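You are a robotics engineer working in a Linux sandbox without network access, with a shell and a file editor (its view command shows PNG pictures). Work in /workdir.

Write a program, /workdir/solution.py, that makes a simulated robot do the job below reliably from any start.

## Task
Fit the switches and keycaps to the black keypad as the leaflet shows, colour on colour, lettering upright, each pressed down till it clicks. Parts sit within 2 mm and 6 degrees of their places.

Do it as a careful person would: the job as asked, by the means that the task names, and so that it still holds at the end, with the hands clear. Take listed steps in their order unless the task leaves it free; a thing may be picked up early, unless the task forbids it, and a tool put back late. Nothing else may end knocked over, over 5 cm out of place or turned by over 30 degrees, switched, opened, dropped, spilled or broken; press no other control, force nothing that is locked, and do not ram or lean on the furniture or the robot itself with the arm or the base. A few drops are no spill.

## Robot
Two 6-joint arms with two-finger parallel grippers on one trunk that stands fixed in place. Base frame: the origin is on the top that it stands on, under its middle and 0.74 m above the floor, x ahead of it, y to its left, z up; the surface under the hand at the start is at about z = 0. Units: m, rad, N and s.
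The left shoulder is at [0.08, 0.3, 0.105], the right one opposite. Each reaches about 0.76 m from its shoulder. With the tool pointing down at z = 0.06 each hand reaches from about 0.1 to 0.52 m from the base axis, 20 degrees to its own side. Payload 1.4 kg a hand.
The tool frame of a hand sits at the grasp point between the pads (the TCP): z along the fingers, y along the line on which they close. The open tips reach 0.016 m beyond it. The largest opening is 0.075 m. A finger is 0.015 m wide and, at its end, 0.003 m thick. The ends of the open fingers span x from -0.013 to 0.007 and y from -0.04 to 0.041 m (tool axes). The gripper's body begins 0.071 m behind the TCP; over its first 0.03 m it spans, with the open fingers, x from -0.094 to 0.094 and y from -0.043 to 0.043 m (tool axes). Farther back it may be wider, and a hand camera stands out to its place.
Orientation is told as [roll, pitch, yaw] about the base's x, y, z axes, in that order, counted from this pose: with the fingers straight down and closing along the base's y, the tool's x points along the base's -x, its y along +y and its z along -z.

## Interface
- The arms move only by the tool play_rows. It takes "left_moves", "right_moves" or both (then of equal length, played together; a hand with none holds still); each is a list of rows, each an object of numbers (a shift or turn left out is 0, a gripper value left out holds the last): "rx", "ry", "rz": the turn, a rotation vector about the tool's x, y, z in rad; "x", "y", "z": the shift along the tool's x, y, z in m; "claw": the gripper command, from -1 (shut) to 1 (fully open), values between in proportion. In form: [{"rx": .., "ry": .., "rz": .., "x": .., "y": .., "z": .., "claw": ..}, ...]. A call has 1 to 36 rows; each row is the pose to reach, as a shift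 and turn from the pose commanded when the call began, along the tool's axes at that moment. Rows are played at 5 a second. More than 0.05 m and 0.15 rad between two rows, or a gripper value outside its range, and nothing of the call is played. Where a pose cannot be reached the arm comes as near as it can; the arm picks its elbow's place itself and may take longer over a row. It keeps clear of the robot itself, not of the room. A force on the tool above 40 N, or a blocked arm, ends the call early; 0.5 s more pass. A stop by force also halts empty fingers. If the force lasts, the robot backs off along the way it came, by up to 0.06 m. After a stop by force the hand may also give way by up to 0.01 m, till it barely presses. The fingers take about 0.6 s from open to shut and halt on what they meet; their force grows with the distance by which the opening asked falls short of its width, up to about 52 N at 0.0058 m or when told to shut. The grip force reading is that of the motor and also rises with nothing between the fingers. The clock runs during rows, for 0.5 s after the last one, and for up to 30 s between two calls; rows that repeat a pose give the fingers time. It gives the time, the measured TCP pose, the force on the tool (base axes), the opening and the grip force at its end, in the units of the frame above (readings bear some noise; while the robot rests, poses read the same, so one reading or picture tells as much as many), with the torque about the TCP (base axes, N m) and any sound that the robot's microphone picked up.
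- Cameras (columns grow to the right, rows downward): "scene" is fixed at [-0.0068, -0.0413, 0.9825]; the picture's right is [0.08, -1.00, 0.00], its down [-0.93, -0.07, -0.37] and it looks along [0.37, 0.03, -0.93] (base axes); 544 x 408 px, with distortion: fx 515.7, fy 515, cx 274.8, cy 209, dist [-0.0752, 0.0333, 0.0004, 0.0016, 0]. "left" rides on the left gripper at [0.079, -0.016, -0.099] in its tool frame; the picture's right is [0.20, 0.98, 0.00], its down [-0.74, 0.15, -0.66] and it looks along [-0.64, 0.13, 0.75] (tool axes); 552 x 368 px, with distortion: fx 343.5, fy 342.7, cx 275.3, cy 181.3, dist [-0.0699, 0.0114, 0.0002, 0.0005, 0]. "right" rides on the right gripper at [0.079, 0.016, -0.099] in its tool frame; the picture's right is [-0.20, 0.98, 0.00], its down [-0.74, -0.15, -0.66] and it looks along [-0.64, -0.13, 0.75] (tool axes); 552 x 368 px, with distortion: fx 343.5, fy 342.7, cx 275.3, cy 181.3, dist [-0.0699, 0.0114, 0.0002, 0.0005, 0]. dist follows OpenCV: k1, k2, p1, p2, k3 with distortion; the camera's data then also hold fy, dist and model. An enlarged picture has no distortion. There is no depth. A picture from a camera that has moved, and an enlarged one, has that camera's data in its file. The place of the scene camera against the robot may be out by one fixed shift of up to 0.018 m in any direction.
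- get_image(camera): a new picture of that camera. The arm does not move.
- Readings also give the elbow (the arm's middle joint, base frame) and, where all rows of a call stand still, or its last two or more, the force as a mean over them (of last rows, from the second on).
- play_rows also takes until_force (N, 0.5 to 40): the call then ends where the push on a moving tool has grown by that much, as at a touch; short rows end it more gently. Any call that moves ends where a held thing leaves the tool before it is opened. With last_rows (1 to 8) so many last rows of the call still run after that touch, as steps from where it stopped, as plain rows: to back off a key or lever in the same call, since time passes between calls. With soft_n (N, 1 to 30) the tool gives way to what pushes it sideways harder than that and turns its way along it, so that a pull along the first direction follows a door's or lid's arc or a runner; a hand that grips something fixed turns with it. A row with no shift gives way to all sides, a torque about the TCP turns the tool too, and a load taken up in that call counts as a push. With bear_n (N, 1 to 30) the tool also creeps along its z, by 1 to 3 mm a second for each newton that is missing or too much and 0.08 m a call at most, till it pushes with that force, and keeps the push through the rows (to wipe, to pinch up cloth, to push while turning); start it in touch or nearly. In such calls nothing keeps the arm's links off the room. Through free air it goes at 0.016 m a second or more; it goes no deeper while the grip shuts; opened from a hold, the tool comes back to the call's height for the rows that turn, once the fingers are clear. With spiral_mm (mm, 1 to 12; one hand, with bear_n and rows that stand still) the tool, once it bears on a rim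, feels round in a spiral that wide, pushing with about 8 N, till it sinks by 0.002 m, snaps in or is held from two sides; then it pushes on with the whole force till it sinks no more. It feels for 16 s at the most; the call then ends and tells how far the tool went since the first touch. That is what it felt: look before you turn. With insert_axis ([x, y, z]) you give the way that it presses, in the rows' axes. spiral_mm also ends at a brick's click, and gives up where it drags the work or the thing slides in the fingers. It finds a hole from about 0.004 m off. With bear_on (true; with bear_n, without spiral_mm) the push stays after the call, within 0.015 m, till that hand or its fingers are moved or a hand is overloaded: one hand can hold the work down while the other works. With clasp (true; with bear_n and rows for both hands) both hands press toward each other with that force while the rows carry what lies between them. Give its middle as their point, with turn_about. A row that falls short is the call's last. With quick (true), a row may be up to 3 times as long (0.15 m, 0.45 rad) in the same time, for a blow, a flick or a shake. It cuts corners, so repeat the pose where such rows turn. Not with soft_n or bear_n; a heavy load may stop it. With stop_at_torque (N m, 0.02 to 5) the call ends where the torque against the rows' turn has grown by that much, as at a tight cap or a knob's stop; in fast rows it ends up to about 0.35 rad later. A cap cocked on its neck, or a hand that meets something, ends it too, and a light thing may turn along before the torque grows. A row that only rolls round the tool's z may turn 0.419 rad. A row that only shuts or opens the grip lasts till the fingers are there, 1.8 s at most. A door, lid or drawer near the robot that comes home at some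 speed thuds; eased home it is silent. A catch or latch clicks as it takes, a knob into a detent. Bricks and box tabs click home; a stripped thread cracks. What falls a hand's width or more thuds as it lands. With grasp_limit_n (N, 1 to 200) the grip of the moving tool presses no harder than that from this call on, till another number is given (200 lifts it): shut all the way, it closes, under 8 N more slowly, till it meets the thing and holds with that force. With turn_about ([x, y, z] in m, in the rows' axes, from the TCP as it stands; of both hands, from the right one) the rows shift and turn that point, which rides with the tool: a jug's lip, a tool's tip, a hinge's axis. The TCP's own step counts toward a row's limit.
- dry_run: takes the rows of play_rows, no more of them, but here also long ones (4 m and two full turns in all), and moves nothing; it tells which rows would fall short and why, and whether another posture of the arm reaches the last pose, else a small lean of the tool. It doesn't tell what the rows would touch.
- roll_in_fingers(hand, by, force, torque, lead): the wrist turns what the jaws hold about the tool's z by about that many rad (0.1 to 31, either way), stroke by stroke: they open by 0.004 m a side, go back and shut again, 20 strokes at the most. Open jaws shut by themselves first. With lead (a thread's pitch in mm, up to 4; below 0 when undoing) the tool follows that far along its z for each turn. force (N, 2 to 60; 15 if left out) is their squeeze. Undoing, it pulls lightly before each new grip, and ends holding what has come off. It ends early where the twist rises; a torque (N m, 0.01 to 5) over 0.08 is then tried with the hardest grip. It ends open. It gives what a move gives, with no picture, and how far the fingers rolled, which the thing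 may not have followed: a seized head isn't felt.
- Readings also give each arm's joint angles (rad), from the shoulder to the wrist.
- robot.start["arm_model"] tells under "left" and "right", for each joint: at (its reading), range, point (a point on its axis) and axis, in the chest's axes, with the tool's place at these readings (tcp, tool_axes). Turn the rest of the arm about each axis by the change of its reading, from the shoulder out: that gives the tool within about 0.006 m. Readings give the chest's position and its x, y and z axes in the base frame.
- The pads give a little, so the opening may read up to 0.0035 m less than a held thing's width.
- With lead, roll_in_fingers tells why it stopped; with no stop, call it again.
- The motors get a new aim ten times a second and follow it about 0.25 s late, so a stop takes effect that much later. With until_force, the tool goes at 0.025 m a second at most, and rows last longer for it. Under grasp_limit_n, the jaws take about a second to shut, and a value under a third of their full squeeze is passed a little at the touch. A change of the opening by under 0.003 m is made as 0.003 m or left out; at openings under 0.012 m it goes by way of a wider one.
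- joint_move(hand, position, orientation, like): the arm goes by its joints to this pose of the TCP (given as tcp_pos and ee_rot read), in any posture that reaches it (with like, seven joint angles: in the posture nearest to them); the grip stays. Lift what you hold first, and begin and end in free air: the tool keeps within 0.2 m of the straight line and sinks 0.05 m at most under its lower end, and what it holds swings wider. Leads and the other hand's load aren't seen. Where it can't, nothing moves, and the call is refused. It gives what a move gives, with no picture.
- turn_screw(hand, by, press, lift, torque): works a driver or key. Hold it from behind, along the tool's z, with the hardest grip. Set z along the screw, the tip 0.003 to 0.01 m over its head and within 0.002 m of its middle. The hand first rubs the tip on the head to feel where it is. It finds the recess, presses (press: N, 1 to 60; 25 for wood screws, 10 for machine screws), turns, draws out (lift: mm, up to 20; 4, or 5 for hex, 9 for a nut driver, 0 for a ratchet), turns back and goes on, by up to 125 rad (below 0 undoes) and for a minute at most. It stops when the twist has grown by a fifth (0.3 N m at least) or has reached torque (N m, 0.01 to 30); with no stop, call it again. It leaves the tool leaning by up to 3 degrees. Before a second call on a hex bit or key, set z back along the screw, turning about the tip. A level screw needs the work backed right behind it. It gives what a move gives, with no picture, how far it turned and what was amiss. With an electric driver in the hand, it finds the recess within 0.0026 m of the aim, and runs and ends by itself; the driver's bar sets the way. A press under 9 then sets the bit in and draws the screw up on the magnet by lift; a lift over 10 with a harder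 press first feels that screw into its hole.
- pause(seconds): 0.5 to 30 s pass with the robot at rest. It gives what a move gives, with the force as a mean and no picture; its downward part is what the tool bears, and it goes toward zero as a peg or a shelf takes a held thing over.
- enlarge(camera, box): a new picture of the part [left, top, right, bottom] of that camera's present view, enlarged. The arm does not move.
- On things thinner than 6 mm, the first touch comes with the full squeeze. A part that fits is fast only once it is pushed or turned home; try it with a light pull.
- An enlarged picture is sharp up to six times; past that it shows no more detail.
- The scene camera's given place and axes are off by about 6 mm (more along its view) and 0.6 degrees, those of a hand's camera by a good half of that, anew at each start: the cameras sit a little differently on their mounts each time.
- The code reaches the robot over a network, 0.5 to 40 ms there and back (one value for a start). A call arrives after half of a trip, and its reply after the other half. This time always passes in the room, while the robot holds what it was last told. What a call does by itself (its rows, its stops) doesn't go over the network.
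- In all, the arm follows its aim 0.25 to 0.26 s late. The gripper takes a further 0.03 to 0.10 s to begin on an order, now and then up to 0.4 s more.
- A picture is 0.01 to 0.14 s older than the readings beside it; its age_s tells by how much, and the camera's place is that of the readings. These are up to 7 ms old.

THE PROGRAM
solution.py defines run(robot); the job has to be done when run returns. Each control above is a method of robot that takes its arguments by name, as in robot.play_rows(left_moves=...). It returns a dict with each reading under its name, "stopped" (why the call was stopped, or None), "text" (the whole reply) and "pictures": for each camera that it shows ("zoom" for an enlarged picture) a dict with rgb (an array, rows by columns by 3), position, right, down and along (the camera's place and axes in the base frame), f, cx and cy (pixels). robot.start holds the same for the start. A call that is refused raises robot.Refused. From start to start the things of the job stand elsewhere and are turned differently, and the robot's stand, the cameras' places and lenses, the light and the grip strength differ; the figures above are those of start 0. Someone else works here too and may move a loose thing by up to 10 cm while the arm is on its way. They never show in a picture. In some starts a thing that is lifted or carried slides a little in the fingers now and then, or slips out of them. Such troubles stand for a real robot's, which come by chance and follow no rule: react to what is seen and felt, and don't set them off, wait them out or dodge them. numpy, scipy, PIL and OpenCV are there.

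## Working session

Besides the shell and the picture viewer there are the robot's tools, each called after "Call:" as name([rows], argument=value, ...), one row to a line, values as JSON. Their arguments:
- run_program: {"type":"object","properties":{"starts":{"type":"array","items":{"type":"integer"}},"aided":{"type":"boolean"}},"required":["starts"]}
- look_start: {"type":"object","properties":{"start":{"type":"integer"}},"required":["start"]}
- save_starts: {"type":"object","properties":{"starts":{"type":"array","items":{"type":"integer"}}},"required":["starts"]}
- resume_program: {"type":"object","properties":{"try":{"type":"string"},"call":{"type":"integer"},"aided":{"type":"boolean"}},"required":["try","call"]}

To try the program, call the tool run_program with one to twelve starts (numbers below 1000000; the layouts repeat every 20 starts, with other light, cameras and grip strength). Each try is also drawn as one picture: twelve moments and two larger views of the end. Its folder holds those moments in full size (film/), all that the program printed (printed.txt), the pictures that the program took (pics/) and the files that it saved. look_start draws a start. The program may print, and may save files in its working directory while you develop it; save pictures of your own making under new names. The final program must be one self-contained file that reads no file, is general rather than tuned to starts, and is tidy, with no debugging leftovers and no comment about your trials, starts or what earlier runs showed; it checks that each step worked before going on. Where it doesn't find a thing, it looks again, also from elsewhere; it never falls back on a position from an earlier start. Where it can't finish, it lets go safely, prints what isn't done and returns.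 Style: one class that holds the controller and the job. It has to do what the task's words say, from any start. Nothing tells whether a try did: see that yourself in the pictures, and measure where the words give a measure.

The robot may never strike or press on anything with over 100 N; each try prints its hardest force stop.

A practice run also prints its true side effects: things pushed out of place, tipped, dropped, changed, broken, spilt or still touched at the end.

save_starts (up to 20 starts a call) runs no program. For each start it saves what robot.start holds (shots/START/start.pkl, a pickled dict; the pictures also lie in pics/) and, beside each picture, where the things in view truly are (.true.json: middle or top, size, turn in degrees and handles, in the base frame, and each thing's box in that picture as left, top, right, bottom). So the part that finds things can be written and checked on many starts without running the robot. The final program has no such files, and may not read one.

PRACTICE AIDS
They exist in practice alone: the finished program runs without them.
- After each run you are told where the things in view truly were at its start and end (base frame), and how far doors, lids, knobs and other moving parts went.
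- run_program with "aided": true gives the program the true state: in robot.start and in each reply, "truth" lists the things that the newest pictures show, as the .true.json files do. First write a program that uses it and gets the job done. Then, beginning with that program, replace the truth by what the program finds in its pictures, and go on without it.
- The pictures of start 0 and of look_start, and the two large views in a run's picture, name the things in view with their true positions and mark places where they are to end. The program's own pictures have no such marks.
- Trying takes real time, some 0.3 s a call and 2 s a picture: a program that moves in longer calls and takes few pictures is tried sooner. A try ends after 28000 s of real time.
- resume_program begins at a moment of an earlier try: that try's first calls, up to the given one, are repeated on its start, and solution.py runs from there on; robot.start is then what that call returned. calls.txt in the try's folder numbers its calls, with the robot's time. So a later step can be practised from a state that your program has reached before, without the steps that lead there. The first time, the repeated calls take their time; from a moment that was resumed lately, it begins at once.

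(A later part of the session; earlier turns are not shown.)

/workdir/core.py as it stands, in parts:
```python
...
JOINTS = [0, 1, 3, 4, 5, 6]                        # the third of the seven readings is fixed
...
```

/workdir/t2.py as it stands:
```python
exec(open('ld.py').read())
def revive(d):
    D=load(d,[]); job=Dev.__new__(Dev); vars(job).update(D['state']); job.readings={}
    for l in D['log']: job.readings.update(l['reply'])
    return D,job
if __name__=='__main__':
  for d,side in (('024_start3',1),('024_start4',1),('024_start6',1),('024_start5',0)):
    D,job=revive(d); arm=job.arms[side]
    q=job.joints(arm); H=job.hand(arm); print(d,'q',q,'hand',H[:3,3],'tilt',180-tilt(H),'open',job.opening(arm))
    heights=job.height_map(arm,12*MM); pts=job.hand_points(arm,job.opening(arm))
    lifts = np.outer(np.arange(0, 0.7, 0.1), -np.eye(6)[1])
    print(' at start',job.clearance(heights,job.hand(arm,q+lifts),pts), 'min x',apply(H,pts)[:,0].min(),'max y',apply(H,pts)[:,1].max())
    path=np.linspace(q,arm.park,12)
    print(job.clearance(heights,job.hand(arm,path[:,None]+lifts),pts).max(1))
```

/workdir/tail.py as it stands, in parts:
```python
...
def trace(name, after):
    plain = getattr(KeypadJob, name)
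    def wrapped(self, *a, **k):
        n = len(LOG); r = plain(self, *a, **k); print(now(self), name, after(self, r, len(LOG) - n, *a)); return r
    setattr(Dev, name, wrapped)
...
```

Call:
run_program(starts=[1,3,4,5,6,8,10,11], aided=true)

```text
start 1: the program ran to its end; ended at 1186 s after 552 calls; force stops 0; side effects: none; picture: runs/026_start1/film.png
truly, at the start (base frame, m): red key switch middle [0.352, 0.054, 0.013], turned -60.0 degrees; red keycap middle [0.412, -0.203, 0.012], turned 70.0 degrees; yellow key switch middle [0.397, 0.227, 0.013], turned 156.0 degrees; yellow keycap middle [0.318, -0.277, 0.012], turned -40.0 degrees; green key switch middle [0.298, 0.132, 0.013], turned -105.0 degrees; green keycap middle [0.402, -0.07, 0.012], turned -67.0 degrees; blue key switch middle [0.426, 0.144, 0.013], turned -22.0 degrees; blue keycap middle [0.34, 0.018, 0.012], turned -93.0 degrees; orange key switch middle [0.373, -0.213, 0.013], turned 69.0 degrees; keypad case middle [0.295, -0.08, 0.022], turned -90.0 degrees; grey job board middle [0.305, -0.08, 0.008], turned -90.0 degrees; keypad leaflet middle [0.58, -0.08, 0.133], turned -90.0 degrees
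truly, at the end (base frame, m): red keycap middle [0.295, -0.028, 0.039], turned -90.0 degrees; yellow key switch middle [0.295, -0.048, 0.029], turned 90.0 degrees; yellow keycap middle [0.295, -0.048, 0.039], turned -90.0 degrees; green keycap middle [0.295, -0.068, 0.039], turned -90.0 degrees; blue key switch middle [0.295, -0.088, 0.029], turned 90.0 degrees; blue keycap middle [0.295, -0.088, 0.039], turned -90.0 degrees; orange key switch middle [0.295, -0.108, 0.029], turned -90.0 degrees; orange keycap middle [0.295, -0.108, 0.039], turned -90.0 degrees; keypad case middle [0.295, -0.08, 0.022], turned -90.0 degrees; grey job board middle [0.305, -0.08, 0.008], turned -90.0 degrees; keypad leaflet middle [0.58, -0.08, 0.133], turned -90.0 degrees
real 1110 cpu 119 1186s #552 not done 0

start 3: the program ran to its end; ended at 1163 s after 784 calls; force stops 0; side effects: pad blue switch is still touched; picture: runs/026_start3/film.png
truly, at the start (base frame, m): red key switch middle [0.354, -0.167, 0.013], turned -43.0 degrees; red keycap middle [0.385, -0.334, 0.012], turned 41.0 degrees; yellow key switch middle [0.303, 0.167, 0.013], turned -30.0 degrees; yellow keycap middle [0.363, -0.069, 0.012], turned 12.0 degrees; green key switch middle [0.39, -0.235, 0.013], turned -152.0 degrees; green keycap middle [0.399, -0.091, 0.012], turned -144.0 degrees; blue key switch middle [0.297, -0.243, 0.013], turned 92.0 degrees; blue keycap middle [0.414, -0.29, 0.012], turned -67.0 degrees; orange key switch middle [0.31, -0.017, 0.013], turned -39.0 degrees; orange keycap middle [0.422, -0.359, 0.012], turned -11.0 degrees; keypad case middle [0.295, -0.13, 0.022], turned -90.0 degrees; grey job board middle [0.305, -0.13, 0.008], turned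 -90.0 degrees; keypad leaflet middle [0.58, -0.13, 0.133], turned -90.0 degrees
truly, at the end (base frame, m): red key switch middle [0.295, -0.078, 0.029], turned -89.0 degrees; red keycap middle [0.385, -0.334, 0.012], turned 41.0 degrees; yellow key switch middle [0.295, -0.098, 0.029], turned -90.0 degrees; yellow keycap middle [0.363, -0.069, 0.012], turned 12.0 degrees; green key switch middle [0.295, -0.118, 0.029], turned -90.0 degrees; green keycap middle [0.399, -0.091, 0.012], turned -144.0 degrees; blue key switch middle [0.231, -0.271, 0.047], turned 110.0 degrees; blue keycap middle [0.414, -0.29, 0.012], turned -67.0 degrees; orange key switch middle [0.31, -0.017, 0.013], turned -39.0 degrees; orange keycap middle [0.422, -0.359, 0.012], turned -11.0 degrees; keypad case middle [0.295, -0.13, 0.022], turned -90.0 degrees; grey job board middle [0.305, -0.13, 0.008], turned -90.0 degrees; keypad leaflet middle [0.58, -0.13, 0.133], turned -90.0 degrees
real 947 cpu 106 1163s #633 not done 7

start 4: the program ran to its end; ended at 1356 s after 668 calls; force stops 0; side effects: none; picture: runs/026_start4/film.png
truly, at the start (base frame, m): red key switch middle [0.388, -0.001, 0.013], turned 130.0 degrees; red keycap middle [0.364, -0.338, 0.012], turned 92.0 degrees; yellow key switch middle [0.329, 0.158, 0.013], turned -126.0 degrees; yellow keycap middle [0.426, -0.139, 0.012], turned 48.0 degrees; green key switch middle [0.385, -0.131, 0.013], turned -101.0 degrees; green keycap middle [0.314, -0.386, 0.012], turned -42.0 degrees; blue key switch middle [0.366, 0.039, 0.013], turned 15.0 degrees; blue keycap middle [0.383, -0.401, 0.012], turned 142.0 degrees; orange key switch middle [0.357, -0.086, 0.013], turned -3.0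 degrees; orange keycap middle [0.374, -0.513, 0.012], turned 90.0 degrees; keypad case middle [0.295, -0.18, 0.022], turned -90.0 degrees; grey job board middle [0.305, -0.18, 0.008], turned -90.0 degrees; keypad leaflet middle [0.58, -0.17, 0.133], turned -89.0 degrees
truly, at the end (base frame, m): red keycap middle [0.295, -0.128, 0.039], turned -90.0 degrees; yellow key switch middle [0.295, -0.148, 0.029], turned 91.0 degrees; yellow keycap middle [0.295, -0.148, 0.039], turned -90.0 degrees; green key switch middle [0.295, -0.168, 0.029], turned 90.0 degrees; green keycap middle [0.277, -0.168, 0.035], turned -88.0 degrees; blue key switch middle [0.295, -0.188, 0.029], turned 90.0 degrees; blue keycap middle [0.295, -0.188, 0.039], turned -89.0 degrees; orange key switch middle [0.295, -0.208, 0.029], turned 90.0 degrees; orange keycap middle [0.295, -0.208, 0.039], turned -90.0 degrees; keypad case middle [0.295, -0.18, 0.022], turned -90.0 degrees; grey job board middle [0.305, -0.18, 0.008], turned -90.0 degrees; keypad leaflet middle [0.58, -0.17, 0.133], turned -89.0 degrees
real 1240 cpu 168 1356s #668 not done 1

start 5: the program ran to its end; ended at 4095 s after 1929 calls; force stops 0; side effects: none; picture: runs/026_start5/film.png
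truly, at the start (base frame, m): red key switch middle [0.36, -0.028, 0.013], turned -166.0 degrees; red keycap middle [0.43, -0.096, 0.012], turned -49.0 degrees; yellow key switch middle [0.358, 0.111, 0.014], turned -2.0 degrees; yellow keycap middle [0.443, -0.306, 0.012], turned -73.0 degrees; green key switch middle [0.349, 0.028, 0.013], turned 168.0 degrees; green keycap middle [0.409, -0.143, 0.012], turned 113.0 degrees; blue key switch middle [0.44, 0.064, 0.013], turned 108.0 degrees; blue keycap middle [0.371, -0.318, 0.012], turned 131.0 degrees; orange key switch middle [0.319, -0.021, 0.013], turned -172.0 degrees; orange keycap middle [0.333, -0.467, 0.012], turned 36.0 degrees; keypad case middle [0.345, -0.13, 0.022], turned -90.0 degrees; grey job board middle [0.355, -0.13, 0.008], turned -90.0 degrees; keypad leaflet middle [0.63, -0.127, 0.133], turned -89.0 degrees
truly, at the end (base frame, m): red key switch middle [0.263, -0.052, 0.029], turned 104.0 degrees; red keycap middle [0.303, -0.055, 0.015], turned -168.0 degrees; yellow key switch middle [0.268, -0.071, 0.029], turned 103.0 degrees; yellow keycap middle [0.27, -0.078, 0.038], turned -77.0 degrees; green keycap middle [0.272, -0.098, 0.038], turned -75.0 degrees; blue keycap middle [0.283, -0.116, 0.038], turned -79.0 degrees; orange key switch middle [0.281, -0.13, 0.029], turned 104.0 degrees; orange keycap middle [0.252, -0.189, 0.012], turned 174.0 degrees; keypad case middle [0.275, -0.102, 0.022], turned -77.0 degrees; grey job board middle [0.355, -0.13, 0.008], turned -90.0 degrees; keypad leaflet middle [0.63, -0.127, 0.133], turned -89.0 degrees
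real 2725 cpu 357 4095s #1929 not done 5

start 6: the program ran to its end; ended at 1238 s after 581 calls; force stops 0; side effects: none; picture: runs/026_start6/film.png
truly, at the start (base frame, m): red key switch middle [0.28, 0.168, 0.013], turned -15.0 degrees; red keycap middle [0.316, -0.129, 0.012], turned -131.0 degrees; yellow key switch middle [0.4, 0.245, 0.013], turned 89.0 degrees; yellow keycap middle [0.328, -0.237, 0.012], turned 107.0 degrees; green key switch middle [0.384, -0.139, 0.013], turned -91.0 degrees; green keycap middle [0.418, -0.114, 0.012], turned -145.0 degrees; blue key switch middle [0.395, 0.117, 0.013], turned 110.0 degrees; blue keycap middle [0.285, -0.166, 0.012], turned 16.0 degrees; orange key switch middle [0.412, 0.0, 0.013], turned 46.0 degrees; orange keycap middle [0.394, -0.306, 0.012], turned 149.0 degrees; keypad case middle [0.295, -0.03, 0.022], turned -90.0 degrees; grey job board middle [0.305, -0.03, 0.008], turned -90.0 degrees; keypad leaflet middle [0.58, -0.03, 0.133], turned -90.0 degrees
truly, at the end (base frame, m): red keycap middle [0.295, 0.022, 0.039], turned -90.0 degrees; yellow key switch middle [0.295, 0.002, 0.029], turned 90.0 degrees; yellow keycap middle [0.295, 0.002, 0.039], turned -90.0 degrees; green keycap middle [0.295, -0.018, 0.039], turned -90.0 degrees; blue key switch middle [0.295, -0.038, 0.029], turned 89.0 degrees; blue keycap middle [0.295, -0.038, 0.039], turned -90.0 degrees; orange key switch middle [0.295, -0.058, 0.029], turned 91.0 degrees; orange keycap middle [0.295, -0.058, 0.039], turned -89.0 degrees; keypad case middle [0.295, -0.03, 0.022], turned -90.0 degrees; grey job board middle [0.305, -0.03, 0.008], turned -90.0 degrees
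real 1158 cpu 137 1238s #581 not done 0

start 8: the program ran to its end; ended at 1150 s after 530 calls; force stops 0; side effects: none; picture: runs/026_start8/film.png
truly, at the start (base frame, m): red key switch middle [0.437, -0.111, 0.013], turned -169.0 degrees; red keycap middle [0.467, -0.354, 0.012], turned 172.0 degrees; yellow key switch middle [0.422, 0.153, 0.013], turned -34.0 degrees; yellow keycap middle [0.397, -0.242, 0.012], turned -10.0 degrees; green key switch middle [0.464, -0.18, 0.013], turned 36.0 degrees; green keycap middle [0.421, -0.31, 0.012], turned 80.0 degrees; blue key switch middle [0.441, 0.044, 0.013], turned -143.0 degrees; blue keycap middle [0.469, -0.22, 0.012], turned 161.0 degrees; orange key switch middle [0.442, 0.011, 0.013], turned -63.0 degrees; orange keycap middle [0.343, -0.407, 0.012], turned 143.0 degrees; keypad case middle [0.345, -0.13, 0.022], turned -90.0 degrees; grey job board middle [0.355, -0.13, 0.008], turned -90.0 degrees; keypad leaflet middle [0.629, -0.116, 0.133], turned -90.0 degrees
truly, at the end (base frame, m): red keycap middle [0.345, -0.078, 0.039], turned -90.0 degrees; yellow key switch middle [0.345, -0.098, 0.029], turned 90.0 degrees; yellow keycap middle [0.345, -0.098, 0.039], turned -90.0 degrees; green keycap middle [0.345, -0.118, 0.039], turned -90.0 degrees; blue key switch middle [0.345, -0.138, 0.029], turned 90.0 degrees; blue keycap middle [0.345, -0.138, 0.039], turned -91.0 degrees; orange key switch middle [0.345, -0.158, 0.029], turned 91.0 degrees; orange keycap middle [0.345, -0.158, 0.039], turned -90.0 degrees; keypad case middle [0.345, -0.13, 0.022], turned -90.0 degrees; grey job board middle [0.355, -0.13, 0.008], turned -90.0 degrees
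real 1062 cpu 111 1150s #530 not done 0

start 10: the program ran to its end; ended at 1549 s after 731 calls; force stops 0; side effects: none; picture: runs/026_start10/film.png
truly, at the start (base frame, m): red key switch middle [0.39, -0.072, 0.013], turned 107.0 degrees; red keycap middle [0.374, -0.348, 0.012], turned 49.0 degrees; yellow keycap middle [0.33, -0.445, 0.012], turned 24.0 degrees; green key switch middle [0.377, -0.109, 0.013], turned 50.0 degrees; green keycap middle [0.29, -0.129, 0.012], turned -63.0 degrees; blue key switch middle [0.281, -0.332, 0.013], turned 169.0 degrees; blue keycap middle [0.394, -0.184, 0.012], turned 78.0 degrees; orange key switch middle [0.38, -0.3, 0.013], turned -24.0 degrees; orange keycap middle [0.293, -0.54, 0.012], turned -175.0 degrees; keypad case middle [0.295, -0.23, 0.022], turned -90.0 degrees; grey job board middle [0.305, -0.23, 0.008], turned -90.0 degrees; keypad leaflet middle [0.58, -0.23, 0.133], turned -90.0 degrees
truly, at the end (base frame, m): red key switch middle [0.295, -0.178, 0.029], turned 90.0 degrees; red keycap middle [0.295, -0.178, 0.039], turned -90.0 degrees; yellow key switch middle [0.295, -0.198, 0.029], turned 90.0 degrees; yellow keycap middle [0.295, -0.198, 0.039], turned -90.0 degrees; green key switch middle [0.295, -0.218, 0.029], turned 90.0 degrees; green keycap middle [0.295, -0.218, 0.039], turned -90.0 degrees; blue key switch middle [0.295, -0.238, 0.029], turned 0.0 degrees; blue keycap middle [0.295, -0.238, 0.039], turned -90.0 degrees; orange key switch middle [0.295, -0.258, 0.029], turned 91.0 degrees; orange keycap middle [0.295, -0.258, 0.039], turned -90.0 degrees; keypad case middle [0.295, -0.23, 0.022], turned -90.0 degrees; grey job board middle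 [0.305, -0.23, 0.008], turned -90.0 degrees; keypad leaflet middle [0.58, -0.23, 0.133], turned -90.0 degrees
real 1371 cpu 148 1549s #730 not done 0

start 11: the program ran to its end; ended at 1138 s after 579 calls; force stops 0; side effects: none; picture: runs/026_start11/film.png
truly, at the start (base frame, m): red key switch middle [0.464, 0.128, 0.013], turned -94.0 degrees; red keycap middle [0.441, -0.092, 0.012], turned -60.0 degrees; yellow key switch middle [0.389, 0.31, 0.013], turned -132.0 degrees; yellow keycap middle [0.406, -0.232, 0.012], turned 179.0 degrees; green key switch middle [0.42, -0.005, 0.013], turned -173.0 degrees; green keycap middle [0.475, 0.073, 0.012], turned -114.0 degrees; blue key switch middle [0.328, -0.213, 0.013], turned -32.0 degrees; blue keycap middle [0.48, 0.003, 0.012], turned 45.0 degrees; orange key switch middle [0.433, 0.027, 0.013], turned -45.0 degrees; orange keycap middle [0.35, -0.338, 0.012], turned 129.0 degrees; keypad case middle [0.345, -0.03, 0.022], turned -90.0 degrees; grey job board middle [0.355, -0.03, 0.008], turned -90.0 degrees; keypad leaflet middle [0.63, -0.03, 0.133], turned -90.0 degrees
truly, at the end (base frame, m): red key switch middle [0.345, 0.022, 0.029], turned -90.0 degrees; red keycap middle [0.345, 0.022, 0.039], turned -90.0 degrees; yellow key switch middle [0.345, 0.002, 0.029], turned 90.0 degrees; yellow keycap middle [0.345, 0.002, 0.039], turned -90.0 degrees; green keycap middle [0.345, -0.018, 0.039], turned -90.0 degrees; blue key switch middle [0.345, -0.038, 0.029], turned -90.0 degrees; blue keycap middle [0.444, 0.058, 0.012], turned 56.0 degrees; orange key switch middle [0.345, -0.058, 0.029], turned 90.0 degrees; orange keycap middle [0.35, -0.338,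 0.012], turned 129.0 degrees; grey job board middle [0.355, -0.03, 0.008], turned -90.0 degrees; keypad case middle [0.345, -0.03, 0.022], turned -90.0 degrees; keypad leaflet middle [0.63, -0.03, 0.133], turned -90.0 degrees
real 1028 cpu 107 1138s #579 not done 2
```

```bash
cd /workdir && cat > tr.sh <<'EOF'
#!/bin/bash
# troubles of runs: tr.sh 026 [starts]
r=$1; shift; for d in $(if [ $# -gt 0 ]; then for s in "$@"; do echo runs/${r}_start$s; done; else ls -d runs/${r}_start*; fi); do echo "== $d"
grep -nE '^trouble|seated False|push_home|follow_keypad|heard: (pop|thud)|Traceback|Error' $d/trace.txt | sed 's/: stopped in row [0-9]* ([a-z]* hand)//; s/; the commanded.*//' | cut -c1-120 | awk '{k=$0; sub(/^[0-9]+:/,"",k); if(k!=p) {if(c>1)print "   x" c; print; c=0}; c++; p=k} END{if(c>1)print "   x" c}' | head -${N:-14}; done
EOF
chmod +x tr.sh; ./tr.sh 026
```

```text
== runs/026_start1
== runs/026_start10
111:trouble: row 1 steps farther than a row can; nothing moved
132:trouble: the hand did not come over it
== runs/026_start11
87:trouble: it is no longer where it was
111: 609s #279 check_seat green switch seated False clicked True height 3.22
115: 613s #283 push_home True
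269:trouble: it is no longer where it was
270:trouble: the left arm is at the end of its reach
   x62
== runs/026_start3
23:trouble: the fingers did not close on it
   x8
222:trouble: row 1 steps farther than a row can; nothing moved
   x151
== runs/026_start4
20:trouble: it is no longer where it was
289:1126s #536 check_seat green cap seated False clicked False height inf
291:trouble: no grip on it leads to its socket
   x28
338:1263s #622 check_seat blue cap seated False clicked False height 1.31
341:1267s #626 check_seat blue cap seated False clicked False height 1.34
349:1288s #636 push_home True
== runs/026_start5
152:trouble: it caught on the rim of its socket
234: 906s #437 check_seat red cap seated False clicked False height inf
235:trouble: it was not found
   x5
261:1313s #641 check_seat yellow cap seated False clicked False height inf
264:1317s #645 check_seat yellow cap seated False clicked False height inf
265:1317s #645 push_home False
297:1380s #685 check_seat yellow cap seated False clicked False height inf
300:1384s #689 check_seat yellow cap seated False clicked False height inf
301:1384s #689 push_home False
302:trouble: no grip on it leads to its socket
305:1391s #695 check_seat yellow cap seated False clicked False height inf
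306:1391s #695 push_home False
307:trouble: no grip on it leads to its socket
== runs/026_start6
88:trouble: it is no longer where it was
== runs/026_start8
```

```bash
cd /workdir && sed -n 106,134p runs/026_start10/trace.txt | cut -c1-150; echo ...; sed -n 98,116p runs/026_start11/trace.txt | cut -c1-150;  sed -n 262,271p runs/026_start11/trace.txt | cut -c1-150; echo ...;  sed -n 16,30p runs/026_start3/trace.txt | cut -c1-150; sed -n 217,222p runs/026_start3/trace.txt | cut -c1-150
```

```text
 543s #253 choose_grip right at [-0.3  0.   0.1] lean 65 side 0.0 hand tilt 37 yaw -11
 554s #256 align 2 tries, left [ 0.7 -0.2  0.5 -0.  -0.2  0.2]
 558s #259 measure_held at [-1.8  0.  -0.2] lean 66 side 0.3 open 14.8 score 0.72 fits 2 TRUE [0.282, -0.333, 0.039] yaw -179.0 tilt 103
 562s #261 measure_held at [-1.9 -0.   0. ] lean 66 side 0.3 open 14.8 score 0.72 fits 2 TRUE [0.286, -0.329, 0.058] yaw 177.0 tilt 108
 598s #268 align 5 tries, left [-54.4  55.4 -50.  -20.4  32.7  36.2]
trouble: row 1 steps farther than a row can; nothing moved
 659s #302 note blue switch [ 319.6 -311.8   21.2  131.1  108.8] gap 0.1  score 0.64 TRUE [0.334, -0.307, 0.015] yaw -102.0 tilt 132
 659s #302 choose_grip right at [-0.2  0.  -0.2] lean 145 side -0.0 hand tilt -12 yaw -88
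 668s #305 note blue switch [ 316.3 -313.3   21.3  131.5  109.2] gap -0.2  score 0.89 TRUE [0.334, -0.307, 0.015] yaw -102.0 tilt 132
 668s #305 choose_grip right at [-0.2 -0.  -2.2] lean 130 side 0.0 hand tilt 4 yaw -85
 672s #308 note blue switch [ 316.7 -314.1   21.3  131.7  109.2] gap 0.0  score 0.88 TRUE [0.334, -0.307, 0.015] yaw -102.0 tilt 132
 672s #308 choose_grip right at [-0.2 -0.  -2.2] lean 130 side 0.0 hand tilt 4 yaw -85
 692s #314 align 5 tries, left [ 1.1 -1.9  0.8  0.2 -0.2 -0.5]
 697s #317 measure_held at [-1.   0.  -2.8] lean 90 side -3.3 open 14.4 score 0.66 fits 14 TRUE [0.334, -0.309, 0.041] yaw -173.0 tilt 93
 704s #319 measure_held at [-0.7  0.1 -3.1] lean 90 side -3.3 open 14.4 score 0.71 fits 2 TRUE [0.223, -0.227, 0.037] yaw -149.0 tilt 102
 711s #321 align 1 tries, left [ 0.2  0.8  0.1  0.   0.2 -0. ]
 719s #326 note blue switch [ 211.  -234.1   18.6  102.3  119.9] gap -0.5  score 0.80 TRUE [0.224, -0.229, 0.013] yaw -149.0 tilt 102
 719s #326 choose_grip right at [ 0.3 -0.  -1.9] lean -75 side 0.0 hand tilt -27 yaw 120
 728s #330 note blue switch [ 210.1 -233.9   18.6  102.   119.4] gap 0.2  score 0.81 TRUE [0.224, -0.229, 0.013] yaw -149.0 tilt 102
 728s #330 choose_grip right at [ 0.3  0.  -1.9] lean -75 side 0.0 hand tilt -27 yaw 119
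 737s #334 note blue switch [ 210.7 -233.1   18.6  102.1  119.3] gap 0.1  score 0.81 TRUE [0.224, -0.229, 0.013] yaw -149.0 tilt 102
 737s #334 choose_grip right at [ 0.3  0.  -1.9] lean -75 side -0.0 hand tilt -27 yaw 119
 747s #338 note blue switch [ 210.6 -233.2   18.6  102.   119.3] gap -0.4  score 0.82 TRUE [0.224, -0.229, 0.013] yaw -149.0 tilt 102
 747s #338 choose_grip right at [ 0.3  0.  -1.9] lean -75 side 0.0 hand tilt -27 yaw 119
 757s #342 note blue switch [ 210.8 -233.6   18.6  102.1  119.2] gap -0.1  score 0.84 TRUE [0.224, -0.229, 0.013] yaw -149.0 tilt 102
 757s #342 choose_grip right at [ 0.3  0.  -1.9] lean -75 side -0.0 hand tilt -27 yaw 119
trouble: the hand did not come over it
 764s #345 choose_grip right at [ 0.3  0.  -1.9] lean -75 side -0.0 hand tilt -27 yaw 119
 777s #349 note blue switch [ 210.  -233.7   18.7  102.3  119.3] gap 0.7  score 0.82 TRUE [0.224, -0.229, 0.013] yaw -149.0 tilt 102
...
 592s #266 align 2 tries, left [-0.3  0.1  0.6 -0.3  0.2  0.3]
 592s #267 measure_held at [-2.5 -0.   2.7] lean -0 side 0.5 open 12.7 score 0.70 fits 2 TRUE [0.346, -0.019, 0.036] yaw 90.0 tilt 1
 592s #268 measure_keypad [-0.3 -0.4  0.   0.1 -0.2 -0.1] score 0.98
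 597s #269 align 1 tries, left [ 0.4 -0.4  0.6 -0.7 -0.1  0.3]
 597s #270 measure_held at [-2.5 -0.   2.7] lean -0 side 0.6 open 12.7 score 0.70 fits 2 TRUE [0.345, -0.018, 0.036] yaw 90.0 tilt 1
 597s #271 measure_keypad [ 0.1 -0.1  0.   0.1 -0.2 -0.1] score 0.98
 597s #271 line_up calls 12
   push [-1.2  0.4  1.3 -0.5  0.7 -0.1] [0.0, 0.0, 2.2] open 12.7
   push [-2.2  1.3  0.4 -0.5  0.7  0.1] [-0.3, -0.6, 7.4] open 12.7
  #274 play_rows None ['heard: snap']
   push [-2.5  2.1 -1.3 -0.4  0.8  0.1] [0.4, 2.0, 12.6] open 12.7
 609s #278 note green switch [ 340.5  -14.3   27.7    0.4 -179.5] gap 0.0  score 0.78 TRUE [0.345, -0.018, 0.029] yaw 90.0 tilt 0
 609s #279 measure_keypad [-0.7  0.4 -0.6  0.  -0.2 -0. ] score 0.97
 609s #279 check_seat green switch seated False clicked True height 3.22
 613s #282 note green switch [340.8 -15.6  26.2   0.2 -89.4] gap 0.0  score 0.77 TRUE [0.345, -0.018, 0.029] yaw 90.0 tilt 0
 613s #283 measure_keypad [ 0.5 -0.3 -0.2  0.2 -0.2  0. ] score 0.97
 613s #283 check_seat green switch seated True clicked True height -0.09
 613s #283 push_home True
 613s #283 choose_grip right at [0.3 0.  0.1] lean -80 side 0.0 hand tilt -21 yaw -33
   push [-2.1 -0.8 -1.2  0.6  0.9 -0.3] [0.1, 0.3, 9.2] open 17.4
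  #509 play_rows None ['heard: snap']
   push [-1.5 -0.5 -3.1  0.7  1.  -0.3] [1.5, -1.0, 16.6] open 17.7
1086s #513 note green cap [339.2 -16.6  33.1   0.3 -89.3] gap 0.0 F score 0.95 TRUE [0.345, -0.018, 0.039] yaw -90.0 tilt 0
1086s #514 measure_keypad [-1.1 -1.1 -0.4 -0.2  0.  -0.1] score 0.99
1086s #514 check_seat green cap seated True clicked True height 0.21
1086s #514 choose_grip left at [1.6 0.  5.8] lean -15 side -0.0 hand tilt 15 yaw -45
trouble: it is no longer where it was
trouble: the left arm is at the end of its reach
trouble: the left arm is at the end of its reach
...
 228s #111 measure_held at [ 2.5  1.4 -2.5] lean -75 side 0.0 open 14.6 score 0.73 fits 2 TRUE [0.256, 0.0, 0.042] yaw 151.0 tilt 30
 232s #112 align 0 tries, left [-0.  -1.  -0.3 -0.2 -0.  -0.2]
 241s #117 note red switch [256.8  -1.5  16.9  30.4 -29.4] gap -0.8  score 0.74 TRUE [0.257, 0.002, 0.016] yaw 151.0 tilt 30
 241s #117 choose_grip right at [ 0.  -0.   2.3] lean 0 side -0.0 hand tilt 30 yaw 151
 254s #121 note red switch [257.4  -3.8  16.9  30.7 -28.4] gap -0.4  score 0.76 TRUE [0.257, 0.002, 0.016] yaw 151.0 tilt 30
 254s #121 choose_grip right at [0.  0.  2.3] lean 0 side 0.0 hand tilt 31 yaw 150
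 258s #122 align 0 tries, left [-0.2 -0.1  0.8 -0.1  0.2 -0.1]
trouble: the fingers did not close on it
 266s #127 choose_grip right at [0.  0.  2.3] lean 0 side 0.0 hand tilt 31 yaw 150
 270s #130 note red switch [239.    4.9  17.  101.6 156.4] gap -1.2  score 0.74 TRUE [0.237, 0.01, 0.013] yaw -22.0 tilt 102
 270s #130 choose_grip right at [ 0.3  0.  -1.9] lean -75 side 0.0 hand tilt -27 yaw 156
 276s #133 note red switch [240.9   4.9  17.  102.1 157. ] gap 0.3  score 0.90 TRUE [0.237, 0.01, 0.013] yaw -22.0 tilt 102
 276s #133 choose_grip right at [ 0.3  0.  -1.9] lean -75 side -0.0 hand tilt -27 yaw 157
 290s #137 align 3 tries, left [ 0.4 -0.1  0.8  0.3  0.  -0. ]
 294s #140 measure_held at [ 0.6  1.4 -2.8] lean -76 side 0.2 open 14.6 score 0.88 fits 2 TRUE [0.235, 0.007, 0.037] yaw -28.0 tilt 102
1006s #468 note blue switch [ 244.2 -235.2   17.1  102.6  120.6] gap 0.4  score 0.96 TRUE [0.243, -0.228, 0.013] yaw 121.0 tilt 102
1006s #468 choose_grip right at [ 0.3  0.  -1.9] lean -75 side -0.0 hand tilt -28 yaw 121
1009s #469 align 0 tries, left [ 0.8 -0.1  0.8  0.1 -0.3  0.1]
1014s #472 measure_held at [ 0.3  1.4 -3.7] lean -75 side -0.1 open 14.6 score 0.88 fits 2 TRUE [0.242, -0.229, 0.039] yaw 124.0 tilt 102
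1020s #475 measure_held at [ 0.4  1.4 -3.8] lean -75 side -0.1 open 14.6 score 0.82 fits 2 TRUE [0.227, -0.25, 0.043] yaw 169.0 tilt 88
trouble: row 1 steps farther than a row can; nothing moved
```

```bash
cd /workdir && sed -n 272,291p runs/026_start4/trace.txt | cut -c1-150; sed -n 328,349p runs/026_start4/trace.txt | cut -c1-150; echo ...; sed -n 144,152p runs/026_start5/trace.txt | cut -c1-150; echo; sed -n 218,262p runs/026_start5/trace.txt | cut -c1-150
```

```text
1096s #516 measure_held at [-1.2  0.3  1.6] lean 5 side -4.4 open 17.6 score 0.79 fits 18 TRUE [0.294, -0.166, 0.048] yaw -90.0 tilt 1
1096s #517 measure_keypad [ 0.1  0.5  0.1 -0.2  0.1  0.1] score 0.99
1102s #518 align 1 tries, left [ 0.2 -0.2  0.6  0.4 -0.1  0.3]
1102s #519 measure_held at [-1.2  0.3  1.6] lean 5 side -4.3 open 17.6 score 0.81 fits 2 TRUE [0.294, -0.166, 0.048] yaw -90.0 tilt 1
1102s #520 measure_keypad [ 0.1  0.4  0.1 -0.2  0.2  0.2] score 0.99
1109s #522 align 2 tries, left [-0.1  0.1 -0.3  0.3  0.3  0. ]
1109s #523 measure_held at [-1.2  0.2  1.6] lean 5 side -4.3 open 17.6 score 0.80 fits 2 TRUE [0.294, -0.166, 0.049] yaw -90.0 tilt 1
1109s #524 measure_keypad [ 0.2  0.3  0.1 -0.2  0.1  0.1] score 0.99
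1113s #525 align 1 tries, left [-0.   0.   0.1  0.3  0.   0.4]
1113s #526 measure_held at [-1.2  0.2  1.6] lean 5 side -4.2 open 17.6 score 0.80 fits 2 TRUE [0.295, -0.167, 0.049] yaw -90.0 tilt 1
1113s #527 measure_keypad [ 0.2  0.9  0.4 -0.3  0.1  0.2] score 0.99
1113s #527 line_up calls 22
   push [-1.4 -0.6  2.7 -0.4  1.4  0.1] [-2.3, -0.3, 5.3] open 17.6
   push [-1.1 -2.3  1.9 -0.7  1.6 -0.2] [-1.4, -0.4, 9.5] open 17.6
   push [-1.5 -2.1  1.3 -0.8  1.6  0. ] [0.1, -1.4, 14.4] open 17.6
   push [-1.9 -2.1  0.9 -0.9  1.6  0.1] [0.1, -1.2, 19.8] open 17.6
1126s #536 measure_keypad [-0.4  0.5 -0.6 -0.3  0.1  0.2] score 0.90
1126s #536 check_seat green cap seated False clicked False height inf
1135s #540 note green cap [ 316.  -179.8   18.2   99.5   -2.9] gap -3.4  score 0.66 TRUE [0.286, -0.168, 0.037] yaw -88.0 tilt 57
trouble: no grip on it leads to its socket
1250s #611 align 2 tries, left [ 0.7  1.3  1.9  0.2 -0.9 -0.2]
1250s #612 measure_held at [-0.4 -0.   4.9] lean 2 side 0.3 open 17.2 score 0.85 fits 2 TRUE [0.296, -0.187, 0.048] yaw -89.0 tilt 1
1250s #613 measure_keypad [ 0.2  0.   0.3  0.  -0.  -0.1] score 0.95
1250s #613 line_up calls 9
   push [-2.  -2.1  1.1 -1.1  1.5  0. ] [-1.0, -1.7, 2.8] open 17.2
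   push [-2.1 -1.9  0.4 -1.   1.6 -0.1] [0.2, -0.3, 8.5] open 17.2
   push [-2.1 -2.2 -0.1 -0.9  1.7 -0.2] [-0.4, 0.3, 13.6] open 17.2
   push [-2.2 -1.7 -0.6 -0.9  1.7 -0.2] [-0.5, -1.1, 18.6] open 17.2
1263s #621 note blue cap [ 293.9 -197.8   36.1    0.6  -90.8] gap 0.0 F score 0.95 TRUE [0.295, -0.188, 0.04] yaw -89.0 tilt 0
1263s #622 measure_keypad [-0.3 -0.1 -0.4 -0.   0.1 -0. ] score 0.86
1263s #622 check_seat blue cap seated False clicked False height 1.31
1267s #625 note blue cap [ 294.4 -197.4   36.4    0.5  -90.6] gap 0.0 F score 0.99 TRUE [0.295, -0.188, 0.04] yaw -89.0 tilt 0
1267s #626 measure_keypad [ 0.1  0.3 -0.1  0.1 -0.1  0.1] score 0.85
1267s #626 check_seat blue cap seated False clicked False height 1.34
1279s #630 align 2 tries, left [-0.3  0.7 -0.5 -0.2  0.2 -0.3]
   push [-1.1 -0.   2.3 -0.5  0.8 -0.1] [-1.1, -1.1, 2.9] open 0.0
  #632 play_rows None ['heard: snap']
   push [-0.9 -0.7  0.8 -0.6  1.1 -0.2] [-1.0, 1.2, 8.9] open 0.0
1288s #635 note blue cap [ 294.3 -197.1   34.7    0.4  -90.8] gap 0.0 F score 0.98 TRUE [0.295, -0.188, 0.039] yaw -89.0 tilt 0
1288s #636 measure_keypad [ 0.   0.5 -0.6  0.2 -0.   0.1] score 0.84
1288s #636 check_seat blue cap seated True clicked True height 0.27
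1288s #636 push_home True
...
 663s #308 measure_held at [0.4 0.  3.1] lean 0 side 0.1 open 12.6 score 0.73 fits 2 TRUE [0.344, -0.138, 0.038] yaw 90.0 tilt 1
 663s #309 measure_keypad [ 0.9 -1.1 -0.2 -0.1 -0.  -0.2] score 0.99
 670s #311 align 2 tries, left [-0.8 -0.1  0.4  0.2  0.7 -0.1]
 670s #312 measure_held at [0.4 0.  3.1] lean 0 side 0.1 open 12.6 score 0.75 fits 2 TRUE [0.346, -0.138, 0.037] yaw 90.0 tilt 1
 670s #313 measure_keypad [ 0.7 -1.  -0.2 -0.1 -0.1 -0. ] score 0.99
 670s #313 line_up calls 17
   push [-1.1 -0.9  5.3 -0.5  0.6  0. ] [-0.2, 0.5, 3.5] open 12.6
   push [-1.1 -1.4  4.4 -0.3  0.7 -0.1] [-2.5, -0.7, 10.4] open 12.6
trouble: it caught on the rim of its socket

 871s #416 measure_keypad [-1.2 -1.2  0.4 -0.3  0.  -0.2] score 0.98
 878s #418 align 2 tries, left [ 0.1 -0.2 -0.8 -0.6  0.1  0.3]
 878s #419 measure_held at [-0.2 -0.6  0.9] lean -0 side 8.8 open 17.8 score 0.85 fits 2 TRUE [0.344, -0.079, 0.05] yaw -91.0 tilt 2
 878s #420 measure_keypad [-1.2 -0.9  0.3 -0.3  0.  -0.2] score 0.97
 885s #422 align 2 tries, left [ 0.4  0.6  0.6 -0.4 -0.1  0.4]
 885s #423 measure_held at [-0.2 -0.6  0.9] lean -0 side 8.8 open 17.8 score 0.86 fits 2 TRUE [0.344, -0.079, 0.05] yaw -91.0 tilt 2
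 885s #424 measure_keypad [-0.7 -0.8  0.3 -0.3 -0.  -0.2] score 0.98
 892s #426 align 2 tries, left [-0.4  0.9  0.7 -0.4  0.2  0.3]
 892s #427 measure_held at [-0.2 -0.6  1. ] lean -0 side 8.8 open 17.8 score 0.85 fits 2 TRUE [0.345, -0.079, 0.05] yaw -90.0 tilt 2
 892s #428 measure_keypad [-1.4 -1.5  0.2 -0.3  0.1 -0.3] score 0.96
 892s #428 line_up calls 29
   push [-1.7 -0.6  3.1 -0.8  1.   0.2] [-1.2, -1.1, 1.6] open 17.8
   push [ 0.2 -1.4  1.1 -0.9  0.9 -0.1] [-0.1, -0.8, 8.2] open 17.5
   push [ 0.6 -0.9  0.2 -0.8  0.9 -0.1] [-0.5, -1.0, 13.0] open 17.5
   push [ 1.4 -0.8 -0.8 -0.7  0.8 -0.1] [-0.1, 0.2, 16.8] open 17.5
 906s #437 measure_keypad [-2.2  0.5 -0.4 -0.3  0.   0.1] score 0.97
 906s #437 check_seat red cap seated False clicked False height inf
trouble: it was not found
trouble: it was not found
trouble: it was not found
trouble: it was not found
trouble: it was not found
1261s #611 choose_grip right at [ 0. -0.  4.] lean 0 side -0.0 hand tilt -0 yaw 105
1274s #615 note yellow cap [ 442.1 -316.8    6.9    0.5  -74.6] gap -0.0 F score 0.98 TRUE [0.443, -0.306, 0.012] yaw -73.0 tilt 0
1274s #615 choose_grip right at [ 0. -0.  4.] lean -0 side -0.0 hand tilt -0 yaw 105
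1278s #616 align 0 tries, left [-0.6  0.4 -0.5 -0.2  0.   0.1]
1282s #619 measure_held at [-1.8  0.1  4.1] lean -1 side -1.0 open 17.1 score 0.94 fits 2 TRUE [0.442, -0.307, 0.033] yaw -74.0 tilt 2
1287s #621 measure_held at [-1.9  0.1  6.8] lean -2 side -0.5 open 17.1 score 0.86 fits 2 TRUE [0.343, -0.098, 0.058] yaw -90.0 tilt 0
1287s #622 measure_keypad [ 0.2 -0.3 -0.8 -0.  -0.3  0.1] score 1.00
1289s #624 measure_held at [-1.9  0.1  6.7] lean -1 side -0.5 open 17.1 score 0.87 fits 2 TRUE [0.344, -0.101, 0.048] yaw -90.0 tilt 1
1289s #625 measure_keypad [-0.6  0.7 -0.4 -0.1 -0.2 -0. ] score 0.99
1292s #627 measure_held at [-1.9  0.1  6.8] lean -1 side -0.5 open 17.1 score 0.87 fits 2 TRUE [0.344, -0.099, 0.05] yaw -90.0 tilt 1
1292s #628 measure_keypad [-0.2  0.4 -0.6  0.  -0.2  0.1] score 1.00
1299s #630 align 2 tries, left [-0.7  0.6 -0.4 -0.1  0.1  0.4]
1299s #631 measure_held at [-1.9  0.   6.8] lean -1 side -0.5 open 17.1 score 0.83 fits 2 TRUE [0.345, -0.098, 0.05] yaw -90.0 tilt 1
1299s #632 measure_keypad [ 0.3 -0.9 -0.3 -0.  -0.1 -0.1] score 0.99
1299s #632 line_up calls 12
   push [-0.3 -2.2  5.6 -1.4  0.7 -0. ] [-1.0, -2.0, 2.3] open 17.1
   push [-0.  -5.   2.1 -1.8  1.2 -0.3] [-0.4, 0.0, 9.4] open 17.1
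   push [-0.3 -4.8  0.5 -1.8  1.3 -0.3] [0.7, -0.2, 13.1] open 17.1
   push [-2.  -4.8 -1.8 -1.9  1.5 -0.2] [1.4, -1.6, 16.5] open 17.1
1313s #640 note yellow cap [ 345.2 -109.5   35.3   18.1  -88.6] gap 0.0 F score 0.96 TRUE [0.344, -0.105, 0.041] yaw -89.0 tilt 18
1313s #641 measure_keypad [-0.7  1.5 -0.8 -0.  -0.3  0.1] score 0.99
1313s #641 check_seat yellow cap seated False clicked False height inf
1317s #644 note yellow cap [ 346.4 -111.9   36.3   18.2  -89.1] gap 0.0 F score 0.95 TRUE [0.344, -0.105, 0.041] yaw -89.0 tilt 18
```

```bash
cd /workdir && cat > t6.py <<'EOF'
exec(open('t2.py').read().split("if __name__")[0])
for d,ns in (('026_start10',[260,262,263,264,269,328,329,332,333]),('026_start3',[473,474,476,477,478])):
    D,job=revive(d); arm=job.arms[0]; print(d, 'limits',arm.limits.T)
    for n in ns:
        l=D['log'][n-1]; r=l['reply']
        if 'right_joint angles' in r: print(n,l['name'],len(l['args'].get('right_moves',[])),np.array(r['right_joint angles'])[JOINTS],'cmd after',D['log'][n]['cmd'][0] if n<len(D['log']) else arm.command,[x for x in r['text'].split('\n') if not x.startswith(('time','left','right','chest'))])
EOF
python3 t6.py; grep -c . runs/026_start3/calls.txt; sed -n '474,479p' runs/026_start3/calls.txt | cut -c1-250
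```

```text
026_start10 limits [[-2.58 -1.54  0.03 -1.54  0.03 -2.06]
 [ 3.02  2.06  3.05  1.54  3.11  2.06]]
260 play_rows 35 [-0.1  -0.83  2.65  0.52  1.61 -0.02] cmd after [ 1.    0.21  2.16  1.21  1.95 -0.58] []
262 play_rows 36 [-0.1  -0.83  2.64  0.53  1.61 -0.03] cmd after [ 0.47 -0.37  2.41  0.84  1.9  -0.32] []
263 play_rows 28 [ 0.5  -0.14  2.17  0.91  1.88 -0.4 ] cmd after [ 1.    0.25  2.19  1.13  1.93 -0.58] []
264 play_rows 26 [ 0.47 -0.25  2.22  0.99  1.99 -0.44] cmd after [ 0.95  0.16  2.2   1.2   2.04 -0.64] []
269 play_rows 36 [ 0.16 -0.5   2.4   0.75  1.79 -0.22] cmd after [ 0.69 -0.05  2.26  1.04  2.   -0.42] []
328 play_rows 36 [ 0.75 -0.27  2.4   1.05  1.87  0.27] cmd after [ 1.07 -0.13  2.4   1.04  1.97 -0.83] []
329 play_rows 11 [ 0.76 -0.27  2.4   1.05  1.87  0.26] cmd after [ 1.11 -0.12  2.4   1.04  1.97 -1.  ] []
332 play_rows 36 [ 0.75 -0.27  2.41  1.04  1.86  0.23] cmd after [ 1.12 -0.11  2.39  1.08  1.97 -1.  ] []
333 play_rows 3 [ 0.75 -0.27  2.41  1.04  1.86  0.24] cmd after [ 1.11 -0.11  2.39  1.07  1.96 -1.  ] []
026_start3 limits [[-2.58 -1.54  0.03 -1.54  0.03 -2.06]
 [ 3.02  2.06  3.05  1.54  3.11  2.06]]
473 play_rows 36 [ 0.91 -0.24  2.44  0.99  2.07 -0.34] cmd after [ 0.83 -0.53  2.6   0.83  2.3   1.24] []
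474 play_rows 5 [ 0.91 -0.24  2.44  0.99  2.07 -0.33] cmd after [ 0.84 -0.53  2.59  0.83  2.29  1.23] []
476 play_rows 36 [ 0.96 -0.14  2.48  1.04  2.13 -0.95] cmd after [ 0.8  -0.42  2.57  0.78  2.17  0.49] []
477 play_rows 21 [ 0.84 -0.3   2.52  0.93  2.09 -0.42] cmd after [ 0.85 -0.49  2.66  0.75  2.3   1.24] []
478 play_rows 36 [ 1.    0.01  2.36  0.99  1.99 -0.17] cmd after [ 0.62 -0.44  2.52  0.59  2.1   0.95] []
633
474 1020.3 s play_rows
475 1020.3 s enlarge
476 1028.3 s play_rows
477 1033.0 s play_rows
478 1040.7 s play_rows
479 1041.7 s play_rows
```

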